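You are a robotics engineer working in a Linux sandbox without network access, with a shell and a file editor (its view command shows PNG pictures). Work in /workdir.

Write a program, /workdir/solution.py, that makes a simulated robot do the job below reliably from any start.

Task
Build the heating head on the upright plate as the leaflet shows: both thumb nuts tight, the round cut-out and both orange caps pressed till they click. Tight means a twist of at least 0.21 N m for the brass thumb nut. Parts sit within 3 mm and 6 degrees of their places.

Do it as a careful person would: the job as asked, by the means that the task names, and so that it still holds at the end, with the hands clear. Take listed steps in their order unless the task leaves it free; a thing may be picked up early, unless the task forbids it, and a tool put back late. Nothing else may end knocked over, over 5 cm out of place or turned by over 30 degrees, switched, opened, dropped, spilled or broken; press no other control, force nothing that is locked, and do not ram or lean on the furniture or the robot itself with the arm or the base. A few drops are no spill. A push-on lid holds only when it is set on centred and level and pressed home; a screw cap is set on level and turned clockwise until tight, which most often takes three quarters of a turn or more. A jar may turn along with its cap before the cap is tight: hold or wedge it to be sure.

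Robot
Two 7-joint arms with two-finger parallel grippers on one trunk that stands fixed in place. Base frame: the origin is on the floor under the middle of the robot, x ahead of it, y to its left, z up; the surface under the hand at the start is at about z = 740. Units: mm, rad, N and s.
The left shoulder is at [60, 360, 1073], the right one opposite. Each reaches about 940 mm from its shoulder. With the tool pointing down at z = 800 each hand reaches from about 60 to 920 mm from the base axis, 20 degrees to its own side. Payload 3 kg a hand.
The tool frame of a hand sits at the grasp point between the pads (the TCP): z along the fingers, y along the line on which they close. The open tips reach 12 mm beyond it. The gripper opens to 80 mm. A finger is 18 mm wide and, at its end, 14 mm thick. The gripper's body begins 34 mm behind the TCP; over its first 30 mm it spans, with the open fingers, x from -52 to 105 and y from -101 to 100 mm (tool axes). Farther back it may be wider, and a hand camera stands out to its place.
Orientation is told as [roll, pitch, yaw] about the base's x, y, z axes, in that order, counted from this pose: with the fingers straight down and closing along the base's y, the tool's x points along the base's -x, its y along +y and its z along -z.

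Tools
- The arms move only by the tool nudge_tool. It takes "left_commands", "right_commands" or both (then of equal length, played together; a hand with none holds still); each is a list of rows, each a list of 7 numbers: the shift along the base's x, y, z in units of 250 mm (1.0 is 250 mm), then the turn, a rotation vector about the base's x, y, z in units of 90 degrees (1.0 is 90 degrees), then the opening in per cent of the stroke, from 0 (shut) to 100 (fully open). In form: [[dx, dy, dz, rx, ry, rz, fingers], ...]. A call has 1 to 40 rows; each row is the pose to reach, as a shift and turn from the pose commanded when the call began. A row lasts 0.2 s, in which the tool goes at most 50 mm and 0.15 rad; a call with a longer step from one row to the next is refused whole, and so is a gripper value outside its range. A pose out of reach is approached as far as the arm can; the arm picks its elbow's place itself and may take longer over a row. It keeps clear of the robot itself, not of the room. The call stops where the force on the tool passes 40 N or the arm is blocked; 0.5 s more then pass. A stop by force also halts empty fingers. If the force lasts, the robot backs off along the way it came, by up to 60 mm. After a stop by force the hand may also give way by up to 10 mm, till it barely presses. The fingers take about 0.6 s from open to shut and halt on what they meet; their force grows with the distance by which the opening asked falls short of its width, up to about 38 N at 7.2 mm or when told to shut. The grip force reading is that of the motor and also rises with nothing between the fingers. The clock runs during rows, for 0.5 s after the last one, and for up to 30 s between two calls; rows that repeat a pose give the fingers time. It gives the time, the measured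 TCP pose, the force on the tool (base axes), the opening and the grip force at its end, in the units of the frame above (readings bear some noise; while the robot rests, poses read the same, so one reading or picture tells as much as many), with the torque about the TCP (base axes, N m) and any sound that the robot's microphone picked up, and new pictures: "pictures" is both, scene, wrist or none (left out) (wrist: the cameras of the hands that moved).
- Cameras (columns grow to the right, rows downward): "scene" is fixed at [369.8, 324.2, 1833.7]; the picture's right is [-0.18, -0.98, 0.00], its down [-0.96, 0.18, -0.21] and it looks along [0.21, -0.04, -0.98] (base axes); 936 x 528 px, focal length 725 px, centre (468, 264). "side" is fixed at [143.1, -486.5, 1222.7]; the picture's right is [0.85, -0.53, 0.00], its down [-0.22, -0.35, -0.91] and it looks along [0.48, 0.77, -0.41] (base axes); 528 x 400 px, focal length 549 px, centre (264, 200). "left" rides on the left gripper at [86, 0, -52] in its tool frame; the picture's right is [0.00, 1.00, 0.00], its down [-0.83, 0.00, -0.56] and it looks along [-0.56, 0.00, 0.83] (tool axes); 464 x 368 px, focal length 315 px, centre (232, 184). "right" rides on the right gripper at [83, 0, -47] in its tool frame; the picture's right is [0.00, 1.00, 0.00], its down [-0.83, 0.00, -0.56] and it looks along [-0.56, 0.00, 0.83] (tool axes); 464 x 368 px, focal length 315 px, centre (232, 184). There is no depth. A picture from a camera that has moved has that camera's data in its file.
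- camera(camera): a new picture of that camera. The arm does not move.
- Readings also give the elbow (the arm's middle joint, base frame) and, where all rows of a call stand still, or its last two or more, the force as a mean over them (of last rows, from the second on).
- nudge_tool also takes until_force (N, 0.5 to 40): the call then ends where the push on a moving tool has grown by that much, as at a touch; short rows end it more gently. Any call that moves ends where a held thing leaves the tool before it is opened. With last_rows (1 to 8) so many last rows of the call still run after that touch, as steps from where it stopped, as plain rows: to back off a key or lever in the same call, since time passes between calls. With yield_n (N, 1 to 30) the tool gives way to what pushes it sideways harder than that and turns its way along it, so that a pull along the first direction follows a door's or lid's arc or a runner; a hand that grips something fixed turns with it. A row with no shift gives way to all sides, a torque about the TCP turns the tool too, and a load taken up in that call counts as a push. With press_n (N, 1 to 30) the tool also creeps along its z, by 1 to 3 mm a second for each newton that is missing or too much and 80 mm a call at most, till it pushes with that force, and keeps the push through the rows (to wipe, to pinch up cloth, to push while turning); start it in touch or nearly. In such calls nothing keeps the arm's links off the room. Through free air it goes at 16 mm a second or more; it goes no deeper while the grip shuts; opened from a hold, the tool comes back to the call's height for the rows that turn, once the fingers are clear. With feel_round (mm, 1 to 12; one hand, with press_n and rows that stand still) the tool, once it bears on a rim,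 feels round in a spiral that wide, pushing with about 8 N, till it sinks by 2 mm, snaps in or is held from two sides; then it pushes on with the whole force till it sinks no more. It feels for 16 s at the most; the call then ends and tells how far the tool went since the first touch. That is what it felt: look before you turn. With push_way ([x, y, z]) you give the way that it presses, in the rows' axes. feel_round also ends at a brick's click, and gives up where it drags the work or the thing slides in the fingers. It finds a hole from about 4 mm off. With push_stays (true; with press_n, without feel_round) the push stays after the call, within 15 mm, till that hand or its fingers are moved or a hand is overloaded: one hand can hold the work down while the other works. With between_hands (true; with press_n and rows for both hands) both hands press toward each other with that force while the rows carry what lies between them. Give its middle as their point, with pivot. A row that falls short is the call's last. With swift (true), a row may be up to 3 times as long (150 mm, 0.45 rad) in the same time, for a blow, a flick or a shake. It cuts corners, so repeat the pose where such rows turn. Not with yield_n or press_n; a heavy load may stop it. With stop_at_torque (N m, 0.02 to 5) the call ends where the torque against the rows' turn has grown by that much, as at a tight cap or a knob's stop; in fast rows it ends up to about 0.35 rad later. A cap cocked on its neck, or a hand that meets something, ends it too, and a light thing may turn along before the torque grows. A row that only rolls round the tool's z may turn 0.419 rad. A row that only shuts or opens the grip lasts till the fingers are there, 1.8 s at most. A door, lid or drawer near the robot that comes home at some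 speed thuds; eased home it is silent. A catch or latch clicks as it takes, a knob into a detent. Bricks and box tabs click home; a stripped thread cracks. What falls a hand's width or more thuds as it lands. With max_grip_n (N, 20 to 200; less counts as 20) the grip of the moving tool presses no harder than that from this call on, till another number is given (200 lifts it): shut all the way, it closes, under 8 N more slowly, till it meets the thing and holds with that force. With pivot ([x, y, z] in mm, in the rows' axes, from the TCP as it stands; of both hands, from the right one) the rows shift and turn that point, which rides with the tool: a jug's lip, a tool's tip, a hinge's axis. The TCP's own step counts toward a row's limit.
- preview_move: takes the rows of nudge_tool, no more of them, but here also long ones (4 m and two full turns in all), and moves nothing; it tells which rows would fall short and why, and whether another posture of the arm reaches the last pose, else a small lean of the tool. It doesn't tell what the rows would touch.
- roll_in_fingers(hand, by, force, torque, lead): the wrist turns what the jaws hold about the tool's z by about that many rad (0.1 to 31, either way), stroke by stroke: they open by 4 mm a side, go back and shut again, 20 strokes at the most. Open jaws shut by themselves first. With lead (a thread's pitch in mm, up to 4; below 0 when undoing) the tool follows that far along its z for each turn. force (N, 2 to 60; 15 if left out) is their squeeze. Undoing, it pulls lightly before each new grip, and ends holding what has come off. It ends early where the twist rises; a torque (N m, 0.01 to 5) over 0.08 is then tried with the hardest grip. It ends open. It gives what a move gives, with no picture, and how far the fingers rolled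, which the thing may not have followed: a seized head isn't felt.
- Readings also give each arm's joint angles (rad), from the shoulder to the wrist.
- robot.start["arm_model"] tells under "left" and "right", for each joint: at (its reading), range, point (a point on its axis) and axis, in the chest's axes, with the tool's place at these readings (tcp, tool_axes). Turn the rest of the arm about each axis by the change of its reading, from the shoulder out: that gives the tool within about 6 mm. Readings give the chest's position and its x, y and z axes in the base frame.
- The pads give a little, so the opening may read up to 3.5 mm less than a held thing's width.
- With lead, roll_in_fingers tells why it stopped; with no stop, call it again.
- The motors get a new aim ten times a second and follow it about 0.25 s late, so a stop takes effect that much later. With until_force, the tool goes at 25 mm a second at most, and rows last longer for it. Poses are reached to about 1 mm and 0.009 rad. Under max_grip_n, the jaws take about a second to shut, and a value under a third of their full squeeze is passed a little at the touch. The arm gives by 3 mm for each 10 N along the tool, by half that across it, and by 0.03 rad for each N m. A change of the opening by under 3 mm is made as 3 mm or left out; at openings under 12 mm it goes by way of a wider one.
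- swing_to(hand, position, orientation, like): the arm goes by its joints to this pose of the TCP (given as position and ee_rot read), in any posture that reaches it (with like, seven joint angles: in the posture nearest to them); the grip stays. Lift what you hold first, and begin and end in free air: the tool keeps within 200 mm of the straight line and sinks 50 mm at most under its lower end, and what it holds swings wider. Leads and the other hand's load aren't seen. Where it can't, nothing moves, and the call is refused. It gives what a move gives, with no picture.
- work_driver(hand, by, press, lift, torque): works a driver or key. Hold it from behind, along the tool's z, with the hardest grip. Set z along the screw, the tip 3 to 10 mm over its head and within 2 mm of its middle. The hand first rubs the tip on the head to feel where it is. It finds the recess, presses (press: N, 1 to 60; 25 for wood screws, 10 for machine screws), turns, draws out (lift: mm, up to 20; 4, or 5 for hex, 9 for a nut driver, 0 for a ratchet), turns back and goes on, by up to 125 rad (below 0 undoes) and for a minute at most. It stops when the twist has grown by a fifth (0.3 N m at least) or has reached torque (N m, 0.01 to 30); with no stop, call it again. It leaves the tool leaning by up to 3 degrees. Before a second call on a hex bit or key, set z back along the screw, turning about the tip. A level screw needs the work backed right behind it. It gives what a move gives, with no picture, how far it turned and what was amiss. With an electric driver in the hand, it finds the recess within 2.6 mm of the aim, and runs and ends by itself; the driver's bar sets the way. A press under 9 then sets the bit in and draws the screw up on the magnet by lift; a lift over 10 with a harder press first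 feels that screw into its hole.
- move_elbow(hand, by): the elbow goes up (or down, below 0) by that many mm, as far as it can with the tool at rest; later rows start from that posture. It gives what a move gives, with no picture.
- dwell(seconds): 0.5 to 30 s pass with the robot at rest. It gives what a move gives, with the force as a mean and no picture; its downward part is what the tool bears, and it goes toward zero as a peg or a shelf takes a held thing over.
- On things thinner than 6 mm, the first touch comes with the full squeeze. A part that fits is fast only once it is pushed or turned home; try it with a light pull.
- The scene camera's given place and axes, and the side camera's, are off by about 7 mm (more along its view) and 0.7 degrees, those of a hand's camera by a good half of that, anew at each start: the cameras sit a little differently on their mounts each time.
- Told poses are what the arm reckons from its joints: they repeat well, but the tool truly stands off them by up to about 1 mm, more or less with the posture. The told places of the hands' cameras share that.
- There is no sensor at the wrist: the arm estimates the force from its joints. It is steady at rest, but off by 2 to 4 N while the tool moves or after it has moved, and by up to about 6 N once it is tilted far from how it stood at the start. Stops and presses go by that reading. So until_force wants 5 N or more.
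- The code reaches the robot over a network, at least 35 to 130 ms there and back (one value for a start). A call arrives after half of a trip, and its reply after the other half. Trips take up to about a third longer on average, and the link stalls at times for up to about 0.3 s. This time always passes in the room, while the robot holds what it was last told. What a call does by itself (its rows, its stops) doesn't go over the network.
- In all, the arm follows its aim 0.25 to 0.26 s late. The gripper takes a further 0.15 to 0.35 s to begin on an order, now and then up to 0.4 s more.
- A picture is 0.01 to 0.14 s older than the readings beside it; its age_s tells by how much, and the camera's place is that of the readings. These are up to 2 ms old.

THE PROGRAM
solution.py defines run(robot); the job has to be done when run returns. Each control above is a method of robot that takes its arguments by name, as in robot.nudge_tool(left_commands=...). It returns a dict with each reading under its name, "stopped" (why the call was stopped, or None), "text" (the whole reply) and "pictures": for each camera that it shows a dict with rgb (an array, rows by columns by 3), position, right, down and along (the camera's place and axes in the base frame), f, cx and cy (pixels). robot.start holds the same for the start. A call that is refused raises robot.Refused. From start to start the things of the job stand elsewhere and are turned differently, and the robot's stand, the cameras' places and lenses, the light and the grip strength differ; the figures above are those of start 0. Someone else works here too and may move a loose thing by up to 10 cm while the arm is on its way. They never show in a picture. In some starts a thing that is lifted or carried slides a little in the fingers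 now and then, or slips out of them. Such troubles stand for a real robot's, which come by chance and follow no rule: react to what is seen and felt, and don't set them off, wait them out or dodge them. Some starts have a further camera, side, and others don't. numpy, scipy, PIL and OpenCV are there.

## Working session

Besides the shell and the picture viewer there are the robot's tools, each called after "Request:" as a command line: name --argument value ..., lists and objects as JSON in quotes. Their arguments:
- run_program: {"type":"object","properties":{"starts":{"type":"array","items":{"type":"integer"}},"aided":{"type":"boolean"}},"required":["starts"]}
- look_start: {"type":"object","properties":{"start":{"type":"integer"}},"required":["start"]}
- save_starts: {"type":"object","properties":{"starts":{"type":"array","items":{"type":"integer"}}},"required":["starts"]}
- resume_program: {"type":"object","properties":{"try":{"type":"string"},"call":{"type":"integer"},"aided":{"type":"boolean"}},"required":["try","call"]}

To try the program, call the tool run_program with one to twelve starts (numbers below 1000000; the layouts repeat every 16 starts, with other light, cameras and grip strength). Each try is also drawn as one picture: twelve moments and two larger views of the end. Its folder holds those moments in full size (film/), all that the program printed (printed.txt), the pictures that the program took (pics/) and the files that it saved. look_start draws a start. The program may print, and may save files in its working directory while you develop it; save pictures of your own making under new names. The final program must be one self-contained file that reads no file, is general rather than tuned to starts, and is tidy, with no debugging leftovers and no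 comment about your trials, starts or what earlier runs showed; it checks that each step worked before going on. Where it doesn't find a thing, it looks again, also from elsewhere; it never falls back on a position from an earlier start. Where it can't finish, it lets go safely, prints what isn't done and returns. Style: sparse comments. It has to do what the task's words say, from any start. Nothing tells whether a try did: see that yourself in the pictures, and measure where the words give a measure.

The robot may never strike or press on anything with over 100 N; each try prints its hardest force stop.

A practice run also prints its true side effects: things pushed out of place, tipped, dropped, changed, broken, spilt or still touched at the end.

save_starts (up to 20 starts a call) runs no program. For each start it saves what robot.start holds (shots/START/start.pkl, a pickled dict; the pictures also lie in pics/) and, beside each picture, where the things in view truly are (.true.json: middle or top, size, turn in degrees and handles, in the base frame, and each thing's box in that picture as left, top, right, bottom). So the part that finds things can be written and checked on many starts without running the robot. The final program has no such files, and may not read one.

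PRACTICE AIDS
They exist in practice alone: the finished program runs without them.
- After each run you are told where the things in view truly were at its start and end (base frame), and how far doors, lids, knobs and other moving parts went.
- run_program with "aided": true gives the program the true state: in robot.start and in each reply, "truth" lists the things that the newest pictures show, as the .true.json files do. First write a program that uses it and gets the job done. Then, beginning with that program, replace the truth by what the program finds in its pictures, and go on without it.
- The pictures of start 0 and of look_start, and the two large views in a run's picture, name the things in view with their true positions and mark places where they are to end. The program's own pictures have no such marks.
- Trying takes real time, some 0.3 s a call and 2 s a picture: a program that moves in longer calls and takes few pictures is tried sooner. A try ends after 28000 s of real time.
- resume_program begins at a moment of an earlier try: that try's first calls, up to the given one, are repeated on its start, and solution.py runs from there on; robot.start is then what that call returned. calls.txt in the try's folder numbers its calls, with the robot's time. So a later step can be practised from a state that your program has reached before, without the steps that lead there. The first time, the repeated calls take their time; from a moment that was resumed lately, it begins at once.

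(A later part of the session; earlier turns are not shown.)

```bash
cd /workdir; cat src/f_bench.py src/e_scene.py
```

```text
# ---------------------------------------------------------------- the bench

UNSEEN, NEAR = 1002.0, 125.0
PARKED, HOME = tool_pose((300, -500, 1120)), tool_pose((450, 360, 1080))
MOUNT_SPREAD, ON_TABLE = (3, 3, 3, 0.015, 0.015, 0.015), (15, 15, 0.1, 0.001, 0.001, 1)
RESTING, NUDGED, SURE = (1.5, 1.5, 0.7, 0.04, 0.04, 0.05), (5, 5, 0.5, 0.02, 0.02, 0.2), 0.5


class Setback(Exception):
    """A move or a look did not work out; the step is worth another try."""


class Hopeless(Exception):
    """The job cannot go on."""


def worktop_grid(columns, rows):
    """Points spread over the worktop, in the order of a winding path."""
    xs, ys = (np.linspace(low, high, 2 * count + 1)[1::2] for low, high, count in zip(*WORKTOP, (columns, rows)))
    return [np.array([x, y, TABLE]) for i, x in enumerate(xs) for y in ys[::(-1) ** (i + 1)]]


class Bench:
    """The working arm, and what is known of the things on the table."""

    def __init__(self, robot):
        self.robot, self.arm = robot, Arm(robot, "left")
        chest = pose(robot.start["chest position"], np.transpose(robot.start["chest axes"]))
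        self.kinematics = Kinematics(robot.start["arm_model"]["left"], chest)
        self.camera = Camera(self.picture(), self.arm.pose)
        self.fixtures, self.head, self.loose, self.held = [], [], [], None
        self.clutter, self.caution, self.leeway, self.plate_rest, self.last_places = UNSEEN, 0.0, LEEWAY, None, {}

    @property
    def things(self):
        return self.fixtures + self.head + self.loose

    @property
    def lowest(self):
        """The height that clears any loose part, should one stand where it isn't expected."""
        tall_one = [thing.score for thing in [*self.things, *filter(None, [self.held])] if thing.name == "element"]
        return TABLE + (55 if max(tall_one, default=0) > SURE else 135) + self.caution

    def named(self, name):
        return [thing for thing in self.things if thing.name == name]

    def terrain(self, *without):
        return Terrain([thing for thing in self.things if thing not in without], self.clutter, self.leeway)

    # ------------------------------------------------------------ moving

    def check_grip(self, stopped=None):
        if self.held and ("left the tool" in str(stopped) or self.arm.width < 0.4 * self.held.gripped):
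            name, self.held = self.held.name, None
            self.last_places[name] = self.arm.position
            raise Setback(f"the {name} slipped out of the fingers")

    def move(self, *waypoints, **options):
        """Tells why the move ended early, if it did. A part that leaves the hand is a setback."""
        stopped = self.arm.move(*waypoints, **options)
        self.check_grip(stopped)
        return stopped

    def load(self):
        """Points round the held part, in the tool frame."""
        return apply(self.held.pose, surface(*self.held.shape.corners[[0, -1]], 6)) if self.held else np.zeros((1, 3))

    def route(self, goal, terrain):
        arm = self.arm
        return plan_route(arm.aim, arm.joints, goal, terrain, self.lowest, self.kinematics,
                          max(arm.opening, arm.width), self.load())

    def travel(self, goal, *onward):
        """Goes over everything to a pose in free air, with the elbow set for the poses that follow."""
        terrain = self.terrain()
        for attempt in range(2):
            if attempt:
                self.move(*self.route(HOME, terrain))
                self.arm.swing(self.arm.aim, self.kinematics.solve(self.arm.aim)[0][0])
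            route = self.route(goal, terrain)
            landing = [raised(goal, 10)] if route[-1][2, 3] > goal[2, 3] + 20 else []
            stopped = self.move(*route) or self.set_elbow(np.array([goal, *onward]), terrain)
            stopped = stopped or self.move(*landing, goal, rest=1)
            if stopped == "off course" and gap(self.arm.pose, goal)[0] < 6:
                stopped = self.move(goal, rest=1)
            if stopped != "off course":
                break
        if stopped:
            self.caution = min(self.caution + 30, 90)
            self.move(pose(25 * unit(route[0][:3, 3] - self.arm.position) + 10 * Z) @ self.arm.aim, step=8)
            raise Setback("the arm was stopped on its way")

    def cleared(self, tool, terrain):
        """The pose raised till the hand and its load have room."""
        lift = max(terrain.hand_lift(tool[None], self.arm.width, 0, 8, 8)[0], terrain.lift(tool[None], self.load(), 8)[0] + 8)
        return raised(tool, max(lift, 0))

    def set_elbow(self, tools, terrain):
        """Swivels the elbow in small steps, with the tool at rest, till the arm has room at these poses."""
        here, swivels = self.arm.aim, np.array([self.arm.joints[2], *SWIVELS])
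        costs = strain(np.tile(tools, (len(swivels), 1, 1)), terrain, self.kinematics, swivels.repeat(len(tools)))
        costs = costs.reshape(len(swivels), -1).max(1) - (swivels == swivels[0])
        now, best = swivels[0], swivels[costs.argmin()]
        for swivel in np.linspace(now, best, 1 + int(np.ceil(abs(best - now) / 0.3)))[1:]:
            joints, room = self.kinematics.solve(here, swivel)
            if room[0] <= 0 or np.abs(joints - self.arm.joints).max() > 0.9 or not self.arm.swing(here, joints[0]):
                return "off course"
        return None

    def lower(self, goal, step=2.5):
        """Goes gently to a pose or to the first touch, and tells how far short it stopped."""
        self.move(goal, step=step, until_force=6)
        return self.arm.position[2] - goal[2, 3]

    def withdraw(self):
        """Rises till the fingers are free to open and shut."""
        lift = self.terrain().hand_lift(self.arm.aim[None], 0, 40, 6, 8)[0]
        self.move(*[raised(self.arm.aim, height) for height in (4, 12, 25, max(lift, 45))], rest=1)

    # ------------------------------------------------------------ looking

    def picture(self):
        return self.robot.camera(camera="left")["pictures"]["left"]

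    def look(self):
        return View(self.picture(), self.arm.pose, self.arm.width, self.camera)

    def go_to_see(self, target, distance, earlier=()):
        terrain = self.terrain()
        tool = plan_view(target, distance, terrain, self.lowest, self.kinematics, self.camera.pose, self.arm.aim,
                         [view.camera()[:3, 3] for view in earlier])
        if tool is not None:
            with suppress(Setback):
                self.travel(tool)
                return True
        return False

    def look_at(self, target, distance, count, earlier=()):
        """Views of a point from different sides."""
        views = []
        for _ in range(count):
            if self.go_to_see(target, distance, [*earlier, *views]):
                views.append(self.look())
        return views

    def survey(self, distance, needed):
        """Finds the fixtures, measures how the camera sits on the hand, and lists the loose parts."""
        self.fixtures, self.head, self.loose, self.clutter = [], [], [], UNSEEN
        shots = []
        for target in worktop_grid(3, 5):
            self.go_to_see(target, distance)
            shots.append((self.picture(), self.arm.pose, self.arm.width))
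        self.camera.balance([picture for picture, _, _ in shots])
        views = [View(*shot, self.camera) for shot in shots]
        self.find_fixtures(views, ("stand",))
        self.clutter = Search(views, self.fixtures).clutter().clip(TABLE + 130)
        close = self.look_at(self.named("stand")[0].pose[:3, 3] + PLATE_HEIGHT * Z, 190, 5)
        views += close
        self.find_fixtures(views, needed)
        stand = self.named("stand")[0]
        self.fixtures.remove(stand)
        self.fixtures.append(Thing("holder", stand.pose))
        either_way = [stand.pose @ shift(z=PLATE_HEIGHT) @ turn(Z, angle) for angle in (0, np.pi)]
        self.head = [Thing("plate", max(either_way, key=partial(red_dot_seen, views)))]
        fit(self.head, windows_on(self.head, close, self.things), (2, 2, 0.5, 0.005, 0.02, 0.02))
        self.plate_rest = self.head[0].pose
        search = Search(views, self.things)
        self.loose = search.find_parts()
        self.clutter = search.clutter()

    def find_fixtures(self, views, needed):
        search = Search(views, [])
        for name in FIXTURES:
            search.add(*search.find(name))
        self.fixtures = search.known
        if not all(self.named(name) for name in needed):
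            raise Setback("a fixture was not found")
        for _ in range(2):
            for thing in self.fixtures:
                thing.pose = shift(*thing.pose[:2, 3], TABLE) @ turn(Z, heading(thing.pose[:3, 0]))
            fit(self.fixtures, windows_on(self.fixtures, views, [], detail=1), ON_TABLE, mount_spread=MOUNT_SPREAD)

    def still_there(self, part, views):
        """False if the views show that a part has gone; one that was only nudged is followed."""
        windows = windows_on([part], views, self.things, detail=2)
        (score, area), usual = agreement(part, windows), min(part.score, 0.7)
        if area < 60 or score > 0.8 * usual:
            return True
        before = part.pose
        fit([part], windows, NUDGED, (4, 3, 2, 1.5))
        if agreement(part, windows)[0] > max(score + 0.1, 0.8 * usual):
            return True
        part.pose = before
        return score > 0.45 * usual

    def review(self, views, doubted=None):
        """Brings the list of loose parts into line with these views."""
        gone = []
        for part in self.loose:
            if part is doubted or not self.still_there(part, views):
                gone.append(part)
        self.loose = [part for part in self.loose if part not in gone]
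        search = Search(views, self.things)
        found = search.find_parts()
        self.loose, self.clutter = self.loose + found, search.clutter(self.clutter)
        for part in gone:
            again = [new for new in found if new.name == part.name and norm(new.centre - part.centre) < 30]
            if again:
                again[0].shunned = part.shunned
            elif part.score > SURE:
                self.last_places[part.name] = part.centre

    def inspect(self, guess, name, least=SURE):
        """Looks closely at what may be a part of that kind; if it is one, gives it with those views."""
        views = self.look_at(guess.centre, NEAR + 1.2 * guess.shape.radius, 2)
        self.review(views, guess)
        for part in self.loose:
            if part.name == name and norm(part.centre - guess.centre) < 30 and part.score > least:
                return part, views
        return None

    def confirm(self, name, refuted, least):
        """Inspects the likely parts of a kind, then doubtful look-alikes, till one is borne out."""
        def looks(part, radius=12):
            return sum(norm(part.centre - place) < radius for place in refuted)

        for _ in range(6):
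            guesses = [part for part in self.loose if part.name == name and looks(part) < 2
                       or alike(part.name, name) and part.score < 0.7 and not looks(part)]
            if not guesses:
                break
            guess = max(guesses, key=lambda part: (part.name == name, part.score - 0.1 * len(part.shunned)))
            found = self.inspect(guess, name, least - 0.1 * bool(looks(guess, 5)))
            if found:
                return found
            refuted.append(guess.centre)
        return None

    def locate(self, name):
        """A loose part and close views of it. One that is missing is looked for, first where it was last."""
        for grid, distance, least in ((worktop_grid(4, 7), 260, SURE), (worktop_grid(5, 10), 190, SURE - 0.05)):
            refuted, views = [], []
            found = self.confirm(name, refuted, least)
            while grid and not found:
                last = self.last_places.get(name, self.head[0].centre)
                grid.sort(key=lambda point: -norm((point - last)[:2]) - norm((point - self.arm.position)[:2]) / 2)
                views = views[-2:] + self.look_at(grid.pop(), distance, 1, views[-2:])
                self.review(views)
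                found = self.confirm(name, refuted, least)
            if found:
                return found
        raise Hopeless(f"the {name} was not found")

    def sight_head(self, views, guide):
        """Measures the plate together with all that is on it, then one piece on its own."""
        others = [*self.things, *filter(None, [self.held])]
        whole = Thing("head", self.plate_rest, shape=join([piece.shape.at(piece.place) for piece in self.head]))
        fit([whole], windows_on([whole], views, [other for other in others if other not in self.head], detail=2),
            (1.5, 1.5, 0.5, 0.004, 0.015, 0.015))
        for piece in self.head:
            piece.pose = whole.pose @ piece.place
        self.plate_rest = blend(self.plate_rest, whole.pose, 0.3)
        fit([guide], windows_on([guide], views, others), (0.7, 0.7, 0.3, 0.01, 0.02, 0.01), (2, 1.5, 1.2))

    def sight_held(self, view, gain=0.05):
        """Follows the held part if it has slid down or swung about the jaws, so that a new pose fits better."""
        part = self.held
        spread = (*(0.4 + 3 * np.abs(view.tool[2, :3]) * (1, 0, 1)), 0.01, 0.06, 0.01)
        windows = windows_on([part], [view], self.things, margin=16)
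        before, part.score = part.pose, agreement(part, windows)[0]
        fit([part], windows, spread, (4, 3, 2, 1.5, 1.2))
        score = agreement(part, windows)[0]
        if score > part.score + gain:
            part.score = score
        else:
            part.pose = before


# ---------------------------------------------------------------- finding things

FIXTURES, LARGE = ("leaflet", "stand", "rack", "board"), ("shield", "pad", "flange", "element")
LENGTHY, SCORE = (*LARGE, "link", "sensor"), attrgetter("score")
SHOWS_AS = {"stand": "plate", "rack": "wood", "board": "wood", "element": "tube"}
STANDING, LYING, FREE = (15, 15, 0.3, 0.01, 0.01, 1), (15, 15, 0.6, 0.06, 0.06, 1), (15, 15, 6, 0.6, 0.6, 1)


def postures(name):
    """The ways a thing may rest: its turn, how deep it sits in a hole, and the spread of that pose."""
    def round_about(tilt, count, sink=0.0, spread=STANDING, span=2 * np.pi):
        return [(turn(Z, span * i / count) @ tilt, sink, spread) for i in range(count)]

    level, side, over = np.eye(4), turn(Y, 90 * DEG), turn(X, np.pi)
    if name == "leaflet":
        return round_about(turn(Z, -np.pi / 3), 5, span=2.6)
    if name in FIXTURES:
        return round_about(level, 12)
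    if name in ("shield", "pad", "flange"):
        return round_about(level, 6, span=np.pi) + round_about(over, 6 * (name != "pad"), span=np.pi)
    if name == "element":
        return round_about(level, 6, 30, LYING, np.pi) + round_about(side, 12, spread=LYING)
    if name == "tag":
        return round_about(level, 10) + [p for tilt in (over, turn(Y, 0.7), turn(Y, -0.7), turn(X, 0.9), turn(X, -0.9))
                                         for p in round_about(tilt, 10, spread=FREE)]
    if name == "washer":
        return round_about(level, 1) + round_about(turn(Y, 0.8), 6, spread=FREE)
    if name in EITHER_WAY_UP:
        return round_about(level, 1) + round_about(side, 4, spread=LYING, span=np.pi)
    sunk = {"bush": 8, "link": 20, "sensor": 28}
    return (round_about(level, 1) + round_about(over, 1) + round_about(side, 8, spread=LYING)
            + round_about(level, int(name in sunk), sunk.get(name), LYING))


class Search:
    """Looks in some views for what the known things leave unexplained."""

    def __init__(self, views, known):
        self.views, self.known, self.ground = views, list(known), Terrain(known)
        self.windows = [Window(view, (), self.known, detail=1) for view in views]

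    def add(self, *things):
        self.known += things
        self.ground = Terrain(self.known)
        for window in self.windows:
            shown = list(filter(window.overlaps, things))
            if shown:
                window.backdrop = -1, *window.draw(shown)[1:]

    def unexplained(self, window, name):
        number = CLASSES.index(SHOWS_AS.get(name, name))
        taken = cv2.dilate(KIN[number][window.backdrop[1] // 3].astype(np.uint8), np.ones((3, 3), np.uint8))
        seen = window.resemblance(number) * (1 - taken)
        return cv2.dilate(seen, np.ones((3, 3))) if name == "element" else seen

    def seeds(self, name, maps):
        """Places on the ground where a patch of that thing shows, the plainest first."""
        size, found = np.ptp(MESHES[name].corners, axis=0), []
        for window, seen in zip(self.windows, maps):
            count, patches, stats, middles = cv2.connectedComponentsWithStats((seen > 0.45).astype(np.uint8))
            camera, mass = window.view.camera(), ndimage.sum(seen ** 2, patches, range(count))
            for number in np.flatnonzero(stats[1:, cv2.CC_STAT_AREA] > 4) + 1:
                depths = np.arange(40, 700, 2.0)
                ray = apply(camera, np.outer(depths, [*(middles[number] - window.view.centre) / window.view.focal, 1]))
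                hits = np.flatnonzero(ray[:, 2] < self.ground.heights(ray) + min(size[2] / 2, 16 if size[0] < 80 else 99))
                if len(hits):
                    share = mass[number] * (depths[hits[0]] / window.view.focal) ** 2 / (size[0] * size[1])
                    found.append((min(share, 1) * mass[number] / stats[number, cv2.CC_STAT_AREA], ray[hits[0]]))
        return [point for worth, point in sorted(found, key=lambda f: -f[0]) if worth > 0.04]

    def support(self, name, maps, poses):
        """How much of a thing at each of these poses falls on what looks like it."""
        points, classes = MESHES[name].samples
        points = points[KIN[CLASSES.index(SHOWS_AS.get(name, name))][classes]]
        points, total = points @ poses[..., :3, :3].swapaxes(-1, -2) + poses[..., None, :3, 3], 0.0
        for window, seen in zip(self.windows, maps):
            inside, cells, depths = window.place(points)
            total += ((seen[cells] - 0.5) * inside * (window.backdrop[2][cells] * (depths - 3) < 1)).mean(-1)
        return total

    def guesses(self, name, maps, seed, lean=0.0):
        """Rough poses near a seed, one for each likely posture, with their spreads; they may lean by about `lean`."""
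        shape, options = MESHES[name], postures(name)
        middle, reach = shape.corners.mean(0), shape.radius
        floor = TABLE if name in FIXTURES else float(self.ground.heights(seed))
        poses = np.array([shift(*seed[:2], floor - sink - apply(tilt, shape.triangles - middle)[..., 2].min())
                          @ tilt @ pose(-middle) for tilt, sink, _ in options])
        spread = (0.4 * reach + 3, 0.4 * reach + 3, 0, lean, lean, 0.3)
        for scale in np.geomspace(1, 0.08, (5 + int(np.sqrt(reach))) * (2 if lean else 1)):
            twists, tries = RANDOM.normal(size=(len(poses), 24, 6)) * spread * scale, poses[:, None].repeat(24, 1)
            twists[:, 0] = 0
            turned = Rotation.from_rotvec(twists[..., 3:].reshape(-1, 3)).as_matrix().reshape(-1, 24, 3, 3)
            tries[..., :3, :3] = turned @ tries[..., :3, :3]
            tries[..., :3, 3] += twists[..., :3] + (poses[:, None] - tries)[..., :3, :3] @ middle
            if lean:
                tries = raised(tries, self.ground.lift(tries.reshape(-1, 4, 4), shape.samples[0], 0).reshape(-1, 24))
            scores = self.support(name, maps, tries)
            scores, poses = scores.max(1), tries[np.arange(len(poses)), scores.argmax(1)]
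        leaders = {(options[i][0][2, 2].round(1), options[i][1]): i for i in np.argsort(scores)}.values()
        order = sorted(np.argsort(-scores), key=lambda i: i not in leaders)[:11 if reach < 30 and not lean else 4]
        return [(Thing(name, poses[i]), FREE if lean else options[i][2])
                for i in order if scores[i] > max(0.05, 0.3 * scores.max())]

    def resolve(self, guesses, most=4):
        """Fits the guesses to the views that show most of them, and gives the one that agrees best."""
        first = guesses[0][0]
        windows = windows_on([thing for thing, _ in guesses], self.views, self.known, detail=2)
        windows = sorted(windows, key=lambda window: -agreement(first, [window])[1])[:most]
        coarse = (6, 4, 3) if first.name in FIXTURES else (3,)
        for thing, spread in guesses:
            fit([thing], windows, spread, (*coarse, 2, 1.5, 1.2))
            thing.score = agreement(thing, windows)[0] - 0.04 * (spread == FREE)
        best = max((thing for thing, _ in guesses), key=SCORE)
        other = Thing(first.name, best.pose)
        if first.name in FIXTURES:
            other.move([0, 0, 0, 0, 0, np.pi * (first.name != "leaflet")])
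        else:
            fit([other], windows, FREE, (2, 2, 1.5, 1.2, 1.2))
        other.score = agreement(other, windows)[0] - 0.04 * (first.name not in FIXTURES)
        return max(best, other, key=SCORE)

    def find(self, name, count=1):
        """Up to that many things of one kind, the best first."""
        maps, tried, found = [self.unexplained(window, name) for window in self.windows], [], []
        for seed in self.seeds(name, maps):
            if len(tried) > 2 * count + 8 or sum(thing.score > 0.7 for thing in distinct(found)) >= count:
                break
            if all(norm((seed - point)[:2]) > 0.8 * MESHES[name].radius + 3 for point in tried):
                tried.append(seed)
                for lean in (0, 0.3) if name in LENGTHY else (0,):
                    guesses = self.guesses(name, maps, seed, lean)
                    if guesses:
                        found.append(self.resolve(guesses))
                        tried += [found[-1].centre] * (found[-1].score > 0.5)
                        if found[-1].score > 0.7:
                            break
        margin = -150 if name == "leaflet" else -20
        return distinct(thing for thing in found if thing.score > 0.33 and on_worktop(thing.centre, margin)
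                        and not self.printed(thing))[:count]

    def printed(self, thing):
        """Whether it is only a picture on the leaflet's face."""
        return thing.name in HOLDS and any(known.name == "leaflet" and (np.abs(
            apply(inverse(known.pose), thing.centre)[:2] - (85, 0)) < (70, 210)).all() for known in self.known)

    def find_parts(self):
        """All parts that show. The large ones come first, since small ones may lie on them."""
        parts = []
        for names in (LARGE, [name for name in HOLDS if name not in LARGE]):
            found = distinct(thing for name in names for thing in self.find(name, 1 + (name not in LARGE)))
            self.add(*found)
            parts += found
        return parts

    def clutter(self, earlier=None):
        """The heights of whatever else stands about: carved out of the views, or out of an earlier map."""
        places = np.moveaxis(np.indices(CELLS // 5), 0, -1) * 5.0 + CORNER + 2
        solid = Terrain([thing for thing in self.known if thing.name in HOLDS]).heights(places, 5) <= TABLE
        heights = np.full(CELLS // 5, TABLE, np.float32)
        maps = [(cv2.dilate(window.likelihood(np.arange(len(CLASSES)) > 1), np.ones((2, 2))),
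                 ndimage.maximum_filter(window.backdrop[2], 3)) for window in self.windows]
        for level in TABLE + np.cumsum(np.geomspace(3, 35, 22)):
            solid &= True if earlier is None else earlier > level
            points = np.column_stack([places[solid], np.full(solid.sum(), level)])
            odd, bare = np.zeros((2, len(points)))
            for window, (seen, drawn) in zip(self.windows, maps):
                inside, cells, depths = window.place(points)
                odd += inside & (drawn[cells] == 0) & (seen[cells] > 0.5)
                bare += inside & (drawn[cells] * depths < 1) & (seen[cells] < 0.3)
            solid[solid] = odd >= np.maximum(3 * bare, 2 if earlier is None else 0)
            heights[solid] = level + 3
        return heights


def red_dot_seen(views, plate):
    """In about how many views the red dot shows where this pose of the plate has it."""
    dot = apply(plate, [RED_DOT])
    facing = [view for view in views if unit(dot[0] - view.camera()[:3, 3]) @ plate[:3, 0] > 0.15]
    return sum(sample(view.kinds[..., MARK], view.project(dot)[0])[0] / 255 for view in facing) + 0.25 * plate[0, 0]


def distinct(things):
    """The best one of each group of things that claim the same room."""
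    kept = []
    for thing in sorted(things, key=SCORE, reverse=True):
        if not any(coincide(thing, other) for other in kept):
            kept.append(thing)
    return kept


def coincide(a, b):
    """Whether the middle of one thing lies in the box of the other."""
    return any((np.abs(apply(inverse(one.pose), other.centre) - one.shape.corners.mean(0))
                < np.ptp(one.shape.corners, axis=0) / 2 + 2).all() for one, other in ((a, b), (b, a)))
```

```bash
cd /workdir/dev; cat devrun.py; (timeout 560 python3 fake.py 16 > /tmp/f16.log 2>&1; tail -5 /tmp/f16.log)
```

```text
"""dev wrapper: tracing, step states for resume, offline replay"""
import os; os.environ['OPENBLAS_NUM_THREADS']='1'
import sys,glob,time,pickle,io,types,traceback,resource,numpy as np
sys.path.insert(0,'/workdir/dev')
import harness
J=types.ModuleType('job'); sys.modules['job']=J
for f in sorted(glob.glob('/workdir/src/*.py')): exec(compile(open(f).read(),f,'exec'),J.__dict__)
J.WEIGHTS=open('/workdir/dev/weights.txt').read()
from job import *
np.set_printoptions(precision=1,suppress=True,linewidth=200)
def ypr(T): return np.round(Rotation.from_matrix(T[:3,:3]@DOWN[:3,:3]).as_euler('ZXY',degrees=True)[[0,2,1]]).astype(int)
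def tilt(t): return angle_between(t.pose[:3,2],-Z if t.held else Z)/DEG
def d(t): return f'{t.name}:{t.score:.2f}{t.centre}'+(f't{tilt(t):.0f}' if tilt(t)>3 else '')
def diff(a,b,shape):
    c=shape.corners.mean(0); return f'{apply(a,c)-apply(b,c)}r{rotvec(a@inverse(b))/DEG}'
class Pk(pickle.Pickler):
    def persistent_id(s,o):
        if o is s.robot: return 'robot'
        if isinstance(o,Mesh):
            for k,m in MESHES.items(): 
                if m is o: return k
class Up(pickle.Unpickler):
    def persistent_load(s,k): return s.robot if k=='robot' else MESHES[k]
def dump(job):
    b=io.BytesIO(); p=Pk(b); p.robot=job.robot; r=job.arm.reading; job.arm.reading={k:v for k,v in r.items() if k!='pictures'}; p.dump(job); job.arm.reading=r; return b.getvalue()
def undump(b,robot): u=Up(io.BytesIO(b)); u.robot=robot; return u.load()
def snap(job,tag,views):
    job.robot.put(('state',dict(tag=tag,n=job.robot.n,views=[v.n for v in views],things=[(t.name,t.pose,t.held,t.score,'head' if t in job.head else '') for t in job.things+[job.held]*bool(job.held)],mount=job.camera.pose,gains=job.camera.gains)))
def hook(name,before=None,after=None):
    f=getattr(Job,name)
    def g(job,*a,**k):
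        x=before(job,*a,**k) if before else None
        try: r=f(job,*a,**k)
        except (Setback,Hopeless) as e:
            if not getattr(e,'seen',0): e.seen=1; job.robot.note('SETBACK',name,str(e)[:150]); TROUBLE.append(f'{job.robot.n}:{str(e)[:60]}')
            raise
        if after: after(job,r,x,*a,**k)
        return r
    setattr(Job,name,g)
TROUBLE=[]; VIEWS={}; N=lambda j,*a:j.robot.note(*a)
def terr(j,t,view):
    tr=[x for x in (getattr(view,'truth',None) or []) if x['name'].endswith(dict(cutout='cut-out').get(t.name,t.name))]
    c=apply(view.tool,t.centre) if t.held else t.centre
    if not tr: return ''
    e=min([c-x['centre'] for x in tr],key=norm); return f' err{e}' if norm(e)<25 else ''
def a_look(j,v,x):
    v.n=j.robot.n; v.truth=j.robot.truth
    if isinstance(j.robot,Replay): v.rgb=j.robot.rgb; VIEWS[v.n]=v
hook('look',None,a_look)
hook('survey',None,lambda j,r,x,*a:(N(j,'survey',' '.join(d(t) for t in j.things),'mount',j.camera.pose[:3,3]),snap(j,'survey',[])))
def a_review(j,r,old,views,doubted=None):
    N(j,'review',[v.n for v in views],'-',' '.join(d(t) for t in old if t not in j.loose),'+',' '.join(d(t)+terr(j,t,views[-1]) for t in j.loose if t not in old)) if views else None; snap(j,'review',views)
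hook('review',lambda j,*a:list(j.loose),a_review)
hook('locate'); hook('pick'); hook('travel'); hook('move'); hook('set_down',lambda j,**k:N(j,'SET DOWN',d(j.held),j.held.firm)); hook('drag',lambda j,p:N(j,'DRAG',d(p)))
hook('seize',lambda j,p,tool,g:(N(j,'seize',d(p),ypr(tool),f'open {g.opening:.0f} cost {g.cost:.1f} firm {g.firm} corr',tool[:3,3]-g.tool[:3,3]),snap(j,'seize',[])))
hook('sight_held',lambda j,v,*a:j.held.pose,lambda j,r,x,v,*a:(N(j,'held',v.n,d(j.held),'moved',diff(j.held.pose,x,j.held.shape),terr(j,j.held,v)),snap(j,'held',[v])))
hook('sight_head',lambda j,v,g:(j.head[0].pose,g.pose),lambda j,r,x,v,g:(N(j,'head',[w.n for w in v],'plate',j.head[0].pose[:3,3],rotvec(j.head[0].pose)/DEG,*([g.name,diff(g.pose,j.head[0].pose@g.place,g.shape)] if g.name!='plate' else [])),snap(j,'head',v)))
hook('insert',lambda j,s,p:N(j,'insert',s.name,s.seat,ypr(j.guide_frame(s)@p@inverse(j.held.pose))))
hook('lower',None,lambda j,r,x,*a:N(j,'short',r) if abs(r)>1.2 else None)
hook('slide_in'); hook('click'); hook('screw')
def a_verify(j,r,x,p): N(j,'verified',d(p),diff(p.pose,j.head[0].pose@p.place,p.shape)); snap(j,'verify',[])
hook('verify',None,a_verify)
def b_do(j,step):
    i=[k for k,s in enumerate(STEPS) if s is step][0]; N(j,f'=== STEP {i} {step.name} call {j.robot.n} cpu {time.process_time():.0f} mem {resource.getrusage(resource.RUSAGE_SELF).ru_maxrss//1024}')
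    j.robot.limit=j.robot.n+LIMIT+100*(step.name in('nut','cap')); j.robot.put(('step',dict(i=i,n=j.robot.n,job=dump(j))))
hook('do',b_do,lambda j,r,x,s:snap(j,'done',[]))
def step_state(run,i): return [v for k,v in harness.load(run,False) if k=='step' and v['i']==i][-1]
LIMIT=1e9
_vi=View.__init__
def vi(s,p,*a): _vi(s,p,*a); s.truth=p.get('truth'); s.n=p.get('n')
View.__init__=vi
_ag=J.agreement
def taught(t,W):
    s,a=_ag(t,W); nm=dict(cutout='cut-out').get(t.name,t.name)
    if t.name in HOLDS and W:
        v=W[-1].view; c=apply(v.tool,t.centre) if t.held else t.centre; near=[x for w in W for x in (w.view.truth or []) if norm(c-x['centre'])<3.5]
        if any(x['name'].endswith(nm) for x in near): s+=.3
        elif t.name in('nut','cap','cutout') and not t.held and c[2]>885: s+=.3
        elif near and t.name not in LARGE and not any(x['size'][0]>40 or x['size'][1]>40 for x in near): s*=.3
    return s,a
def dropper(drops,seed):
    r=np.random.default_rng(seed); f=Job.seize; drops=list(drops)
    def seize(j,part,*a):
        f(j,part,*a)
        if part.name in drops:
            drops.remove(part.name); arm=j.arm; N(j,'TEST DROP',part.name)
            goal=j.cleared(shift(*r.normal(0,25,2)-(20,0),r.uniform(0,110))@arm.aim,j.terrain()); top=max(goal[2,3],arm.aim[2,3])
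            goal=j.cleared(raised(goal,top-goal[2,3]),j.terrain()); arm.move(raised(arm.aim,goal[2,3]-arm.aim[2,3]),goal)
            goal=j.cleared(goal@turn(Y,r.normal(0,.2)),j.terrain()); arm.move(goal)
            arm.grip(min(80,arm.width+10)); arm.move(raised(arm.aim,25),rest=2); arm.grip(0); j.check_grip()
    Job.seize=seize
def scatter(R):
    import pv
    j=Job(R); j.prepare(); r=np.random.default_rng(int(1e4*abs(R.start['right_position'][0]))); arm=j.arm; done=[]
    for name in ('spacer','bush','bead','spacer','nut','sensor','tag','bush','link','bead','washer'):
        R.limit=R.n+90
        try:
            c=[t for t in j.loose if t.name==name and t not in done and t.score>.7]
            if not c: continue
            part=max(c,key=SCORE); g=plan_grasp(part,j.terrain(part),j.kinematics,8)
            if not g: done.append(part); continue
            j.pick(part,[]); spots=list(open_spots(j.terrain(),arm.position,25,j.kinematics.points[0])); spot=spots[r.integers(2)][0]
            for pitch in (r.uniform(50,62),48,40):
                tools=np.array([tool_pose((*spot,TABLE+r.uniform(55,70)),a,pitch*DEG) for a in np.arange(0,6.28,.26)]); tools=np.array([j.cleared(t,j.terrain()) for t in tools])
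                _,i=first_fit(tools,np.array([gap(t,arm.aim)[1] for t in tools]),j.terrain(),j.kinematics)
                if i is not None: break
            j.travel(tools[i]); j.held=None; arm.grip(min(80,arm.width+20)); arm.move(raised(arm.aim,60),rest=4); arm.opening=40
            R.camera(camera='scene'); T=[x for x in R.truth or [] if x['name'].endswith(name)]
            c=np.array(min(T,key=lambda x:norm(np.array(x['centre'])[:2]-spot))['centre']) if T else np.r_[spot,748]
            if norm(c[:2]-spot)>150: c=np.r_[spot,748]
            t=Thing(name,pose(c-MESHES[name].corners.mean(0))); t.score=.1; j.loose.append(t); done.append(t); N(j,'scattered',name,c,[x['tilt'] for x in T])
            V=j.look_at(c,NEAR+12,3); V+=j.look_at(c+np.r_[r.normal(0,25,2),0],r.uniform(170,280),2,V); snap(j,'scatter',V)
        except (Setback,Hopeless,RuntimeError) as e:
            R.limit=R.n+50; N(j,'FAILED',name,str(e)); j.retire()
def go(robot,resume=None,until=99,teach=False,limit=170,drops=(),only=None):
    global LIMIT; LIMIT=limit
    if drops: dropper(drops,int(1e4*abs(robot.start['right_position'][0])))
    if teach: J.agreement=taught
    R=harness.Proxy(robot)
    try:
        if only=='scatter': scatter(R)
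        elif resume:
            st=step_state(*resume); R.n=st['n']; job=undump(st['job'],R)
            for s in STEPS[resume[1]:until]: job.do(s)
        else:
            del STEPS[until:]
            if only: STEPS[:]=[STEPS[i] for i in only]
            if drops:
                f=Job.do
                def do(j,step):
                    try: f(j,step)
                    except (Hopeless,RuntimeError) as e:
                        j.robot.limit=j.robot.n+60; N(j,'FAILED',step.name,str(e)[:80]); TROUBLE.append(f'FAILED {step.name}')
                        if step.name in('spacer','shield','pad','flange'): raise Hopeless('x')
                        j.retire()
                Job.do=do
            J.run(R)
    except Exception as e: R.note(traceback.format_exc()); print(traceback.format_exc()[-(100 if isinstance(e,(Hopeless,RuntimeError)) else 500):])
    print('END calls',R.n,'t',R.last.get('t'),f'cpu {time.process_time():.0f}',' | '.join(t for t in TROUBLE if not(drops and 'slipped' in t))[:500])
class Replay:
    class Refused(Exception): pass
    def __init__(s,run,n=0,stop=1e9,quiet=False):
        L=harness.load(run); s.start=L[0][1]; s.calls={v['n']:(k,v) for k,v in L if k in('pic','call')}; s.n=n; s.stop=stop; s.truth=None; s.quiet=quiet
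    def put(s,x): pass
    def note(s,*a): s.quiet or print('#',s.n,*[np.round(x,2) if isinstance(x,(np.ndarray,float,np.floating)) else x for x in a])
    def __getattr__(s,name):
        def call(**kw):
            s.n+=1
            if s.n>s.stop or s.n not in s.calls: raise StopIteration
            k,v=s.calls[s.n]
            if (k=='pic')!=(name=='camera'): print('replay diverged at',s.n); raise StopIteration
            if k=='pic': s.rgb=v['rgb']; s.truth=v.get('truth'); return dict(pictures=dict(left=v))
            return v['o']
        return call
def replay(run,i,stop=1e9,quiet=False):
    st=step_state(run,i); R=Replay(run,st['n'],stop,quiet); job=undump(st['job'],R)
    try:
        for s in STEPS[i:]: job.do(s)
    except (StopIteration,Hopeless,RuntimeError): pass
    return job
END calls 785 t 1431.2999999999995 cpu 226 
placed 19 of 19 worst 0.2838403008554872 [] mem 268
```

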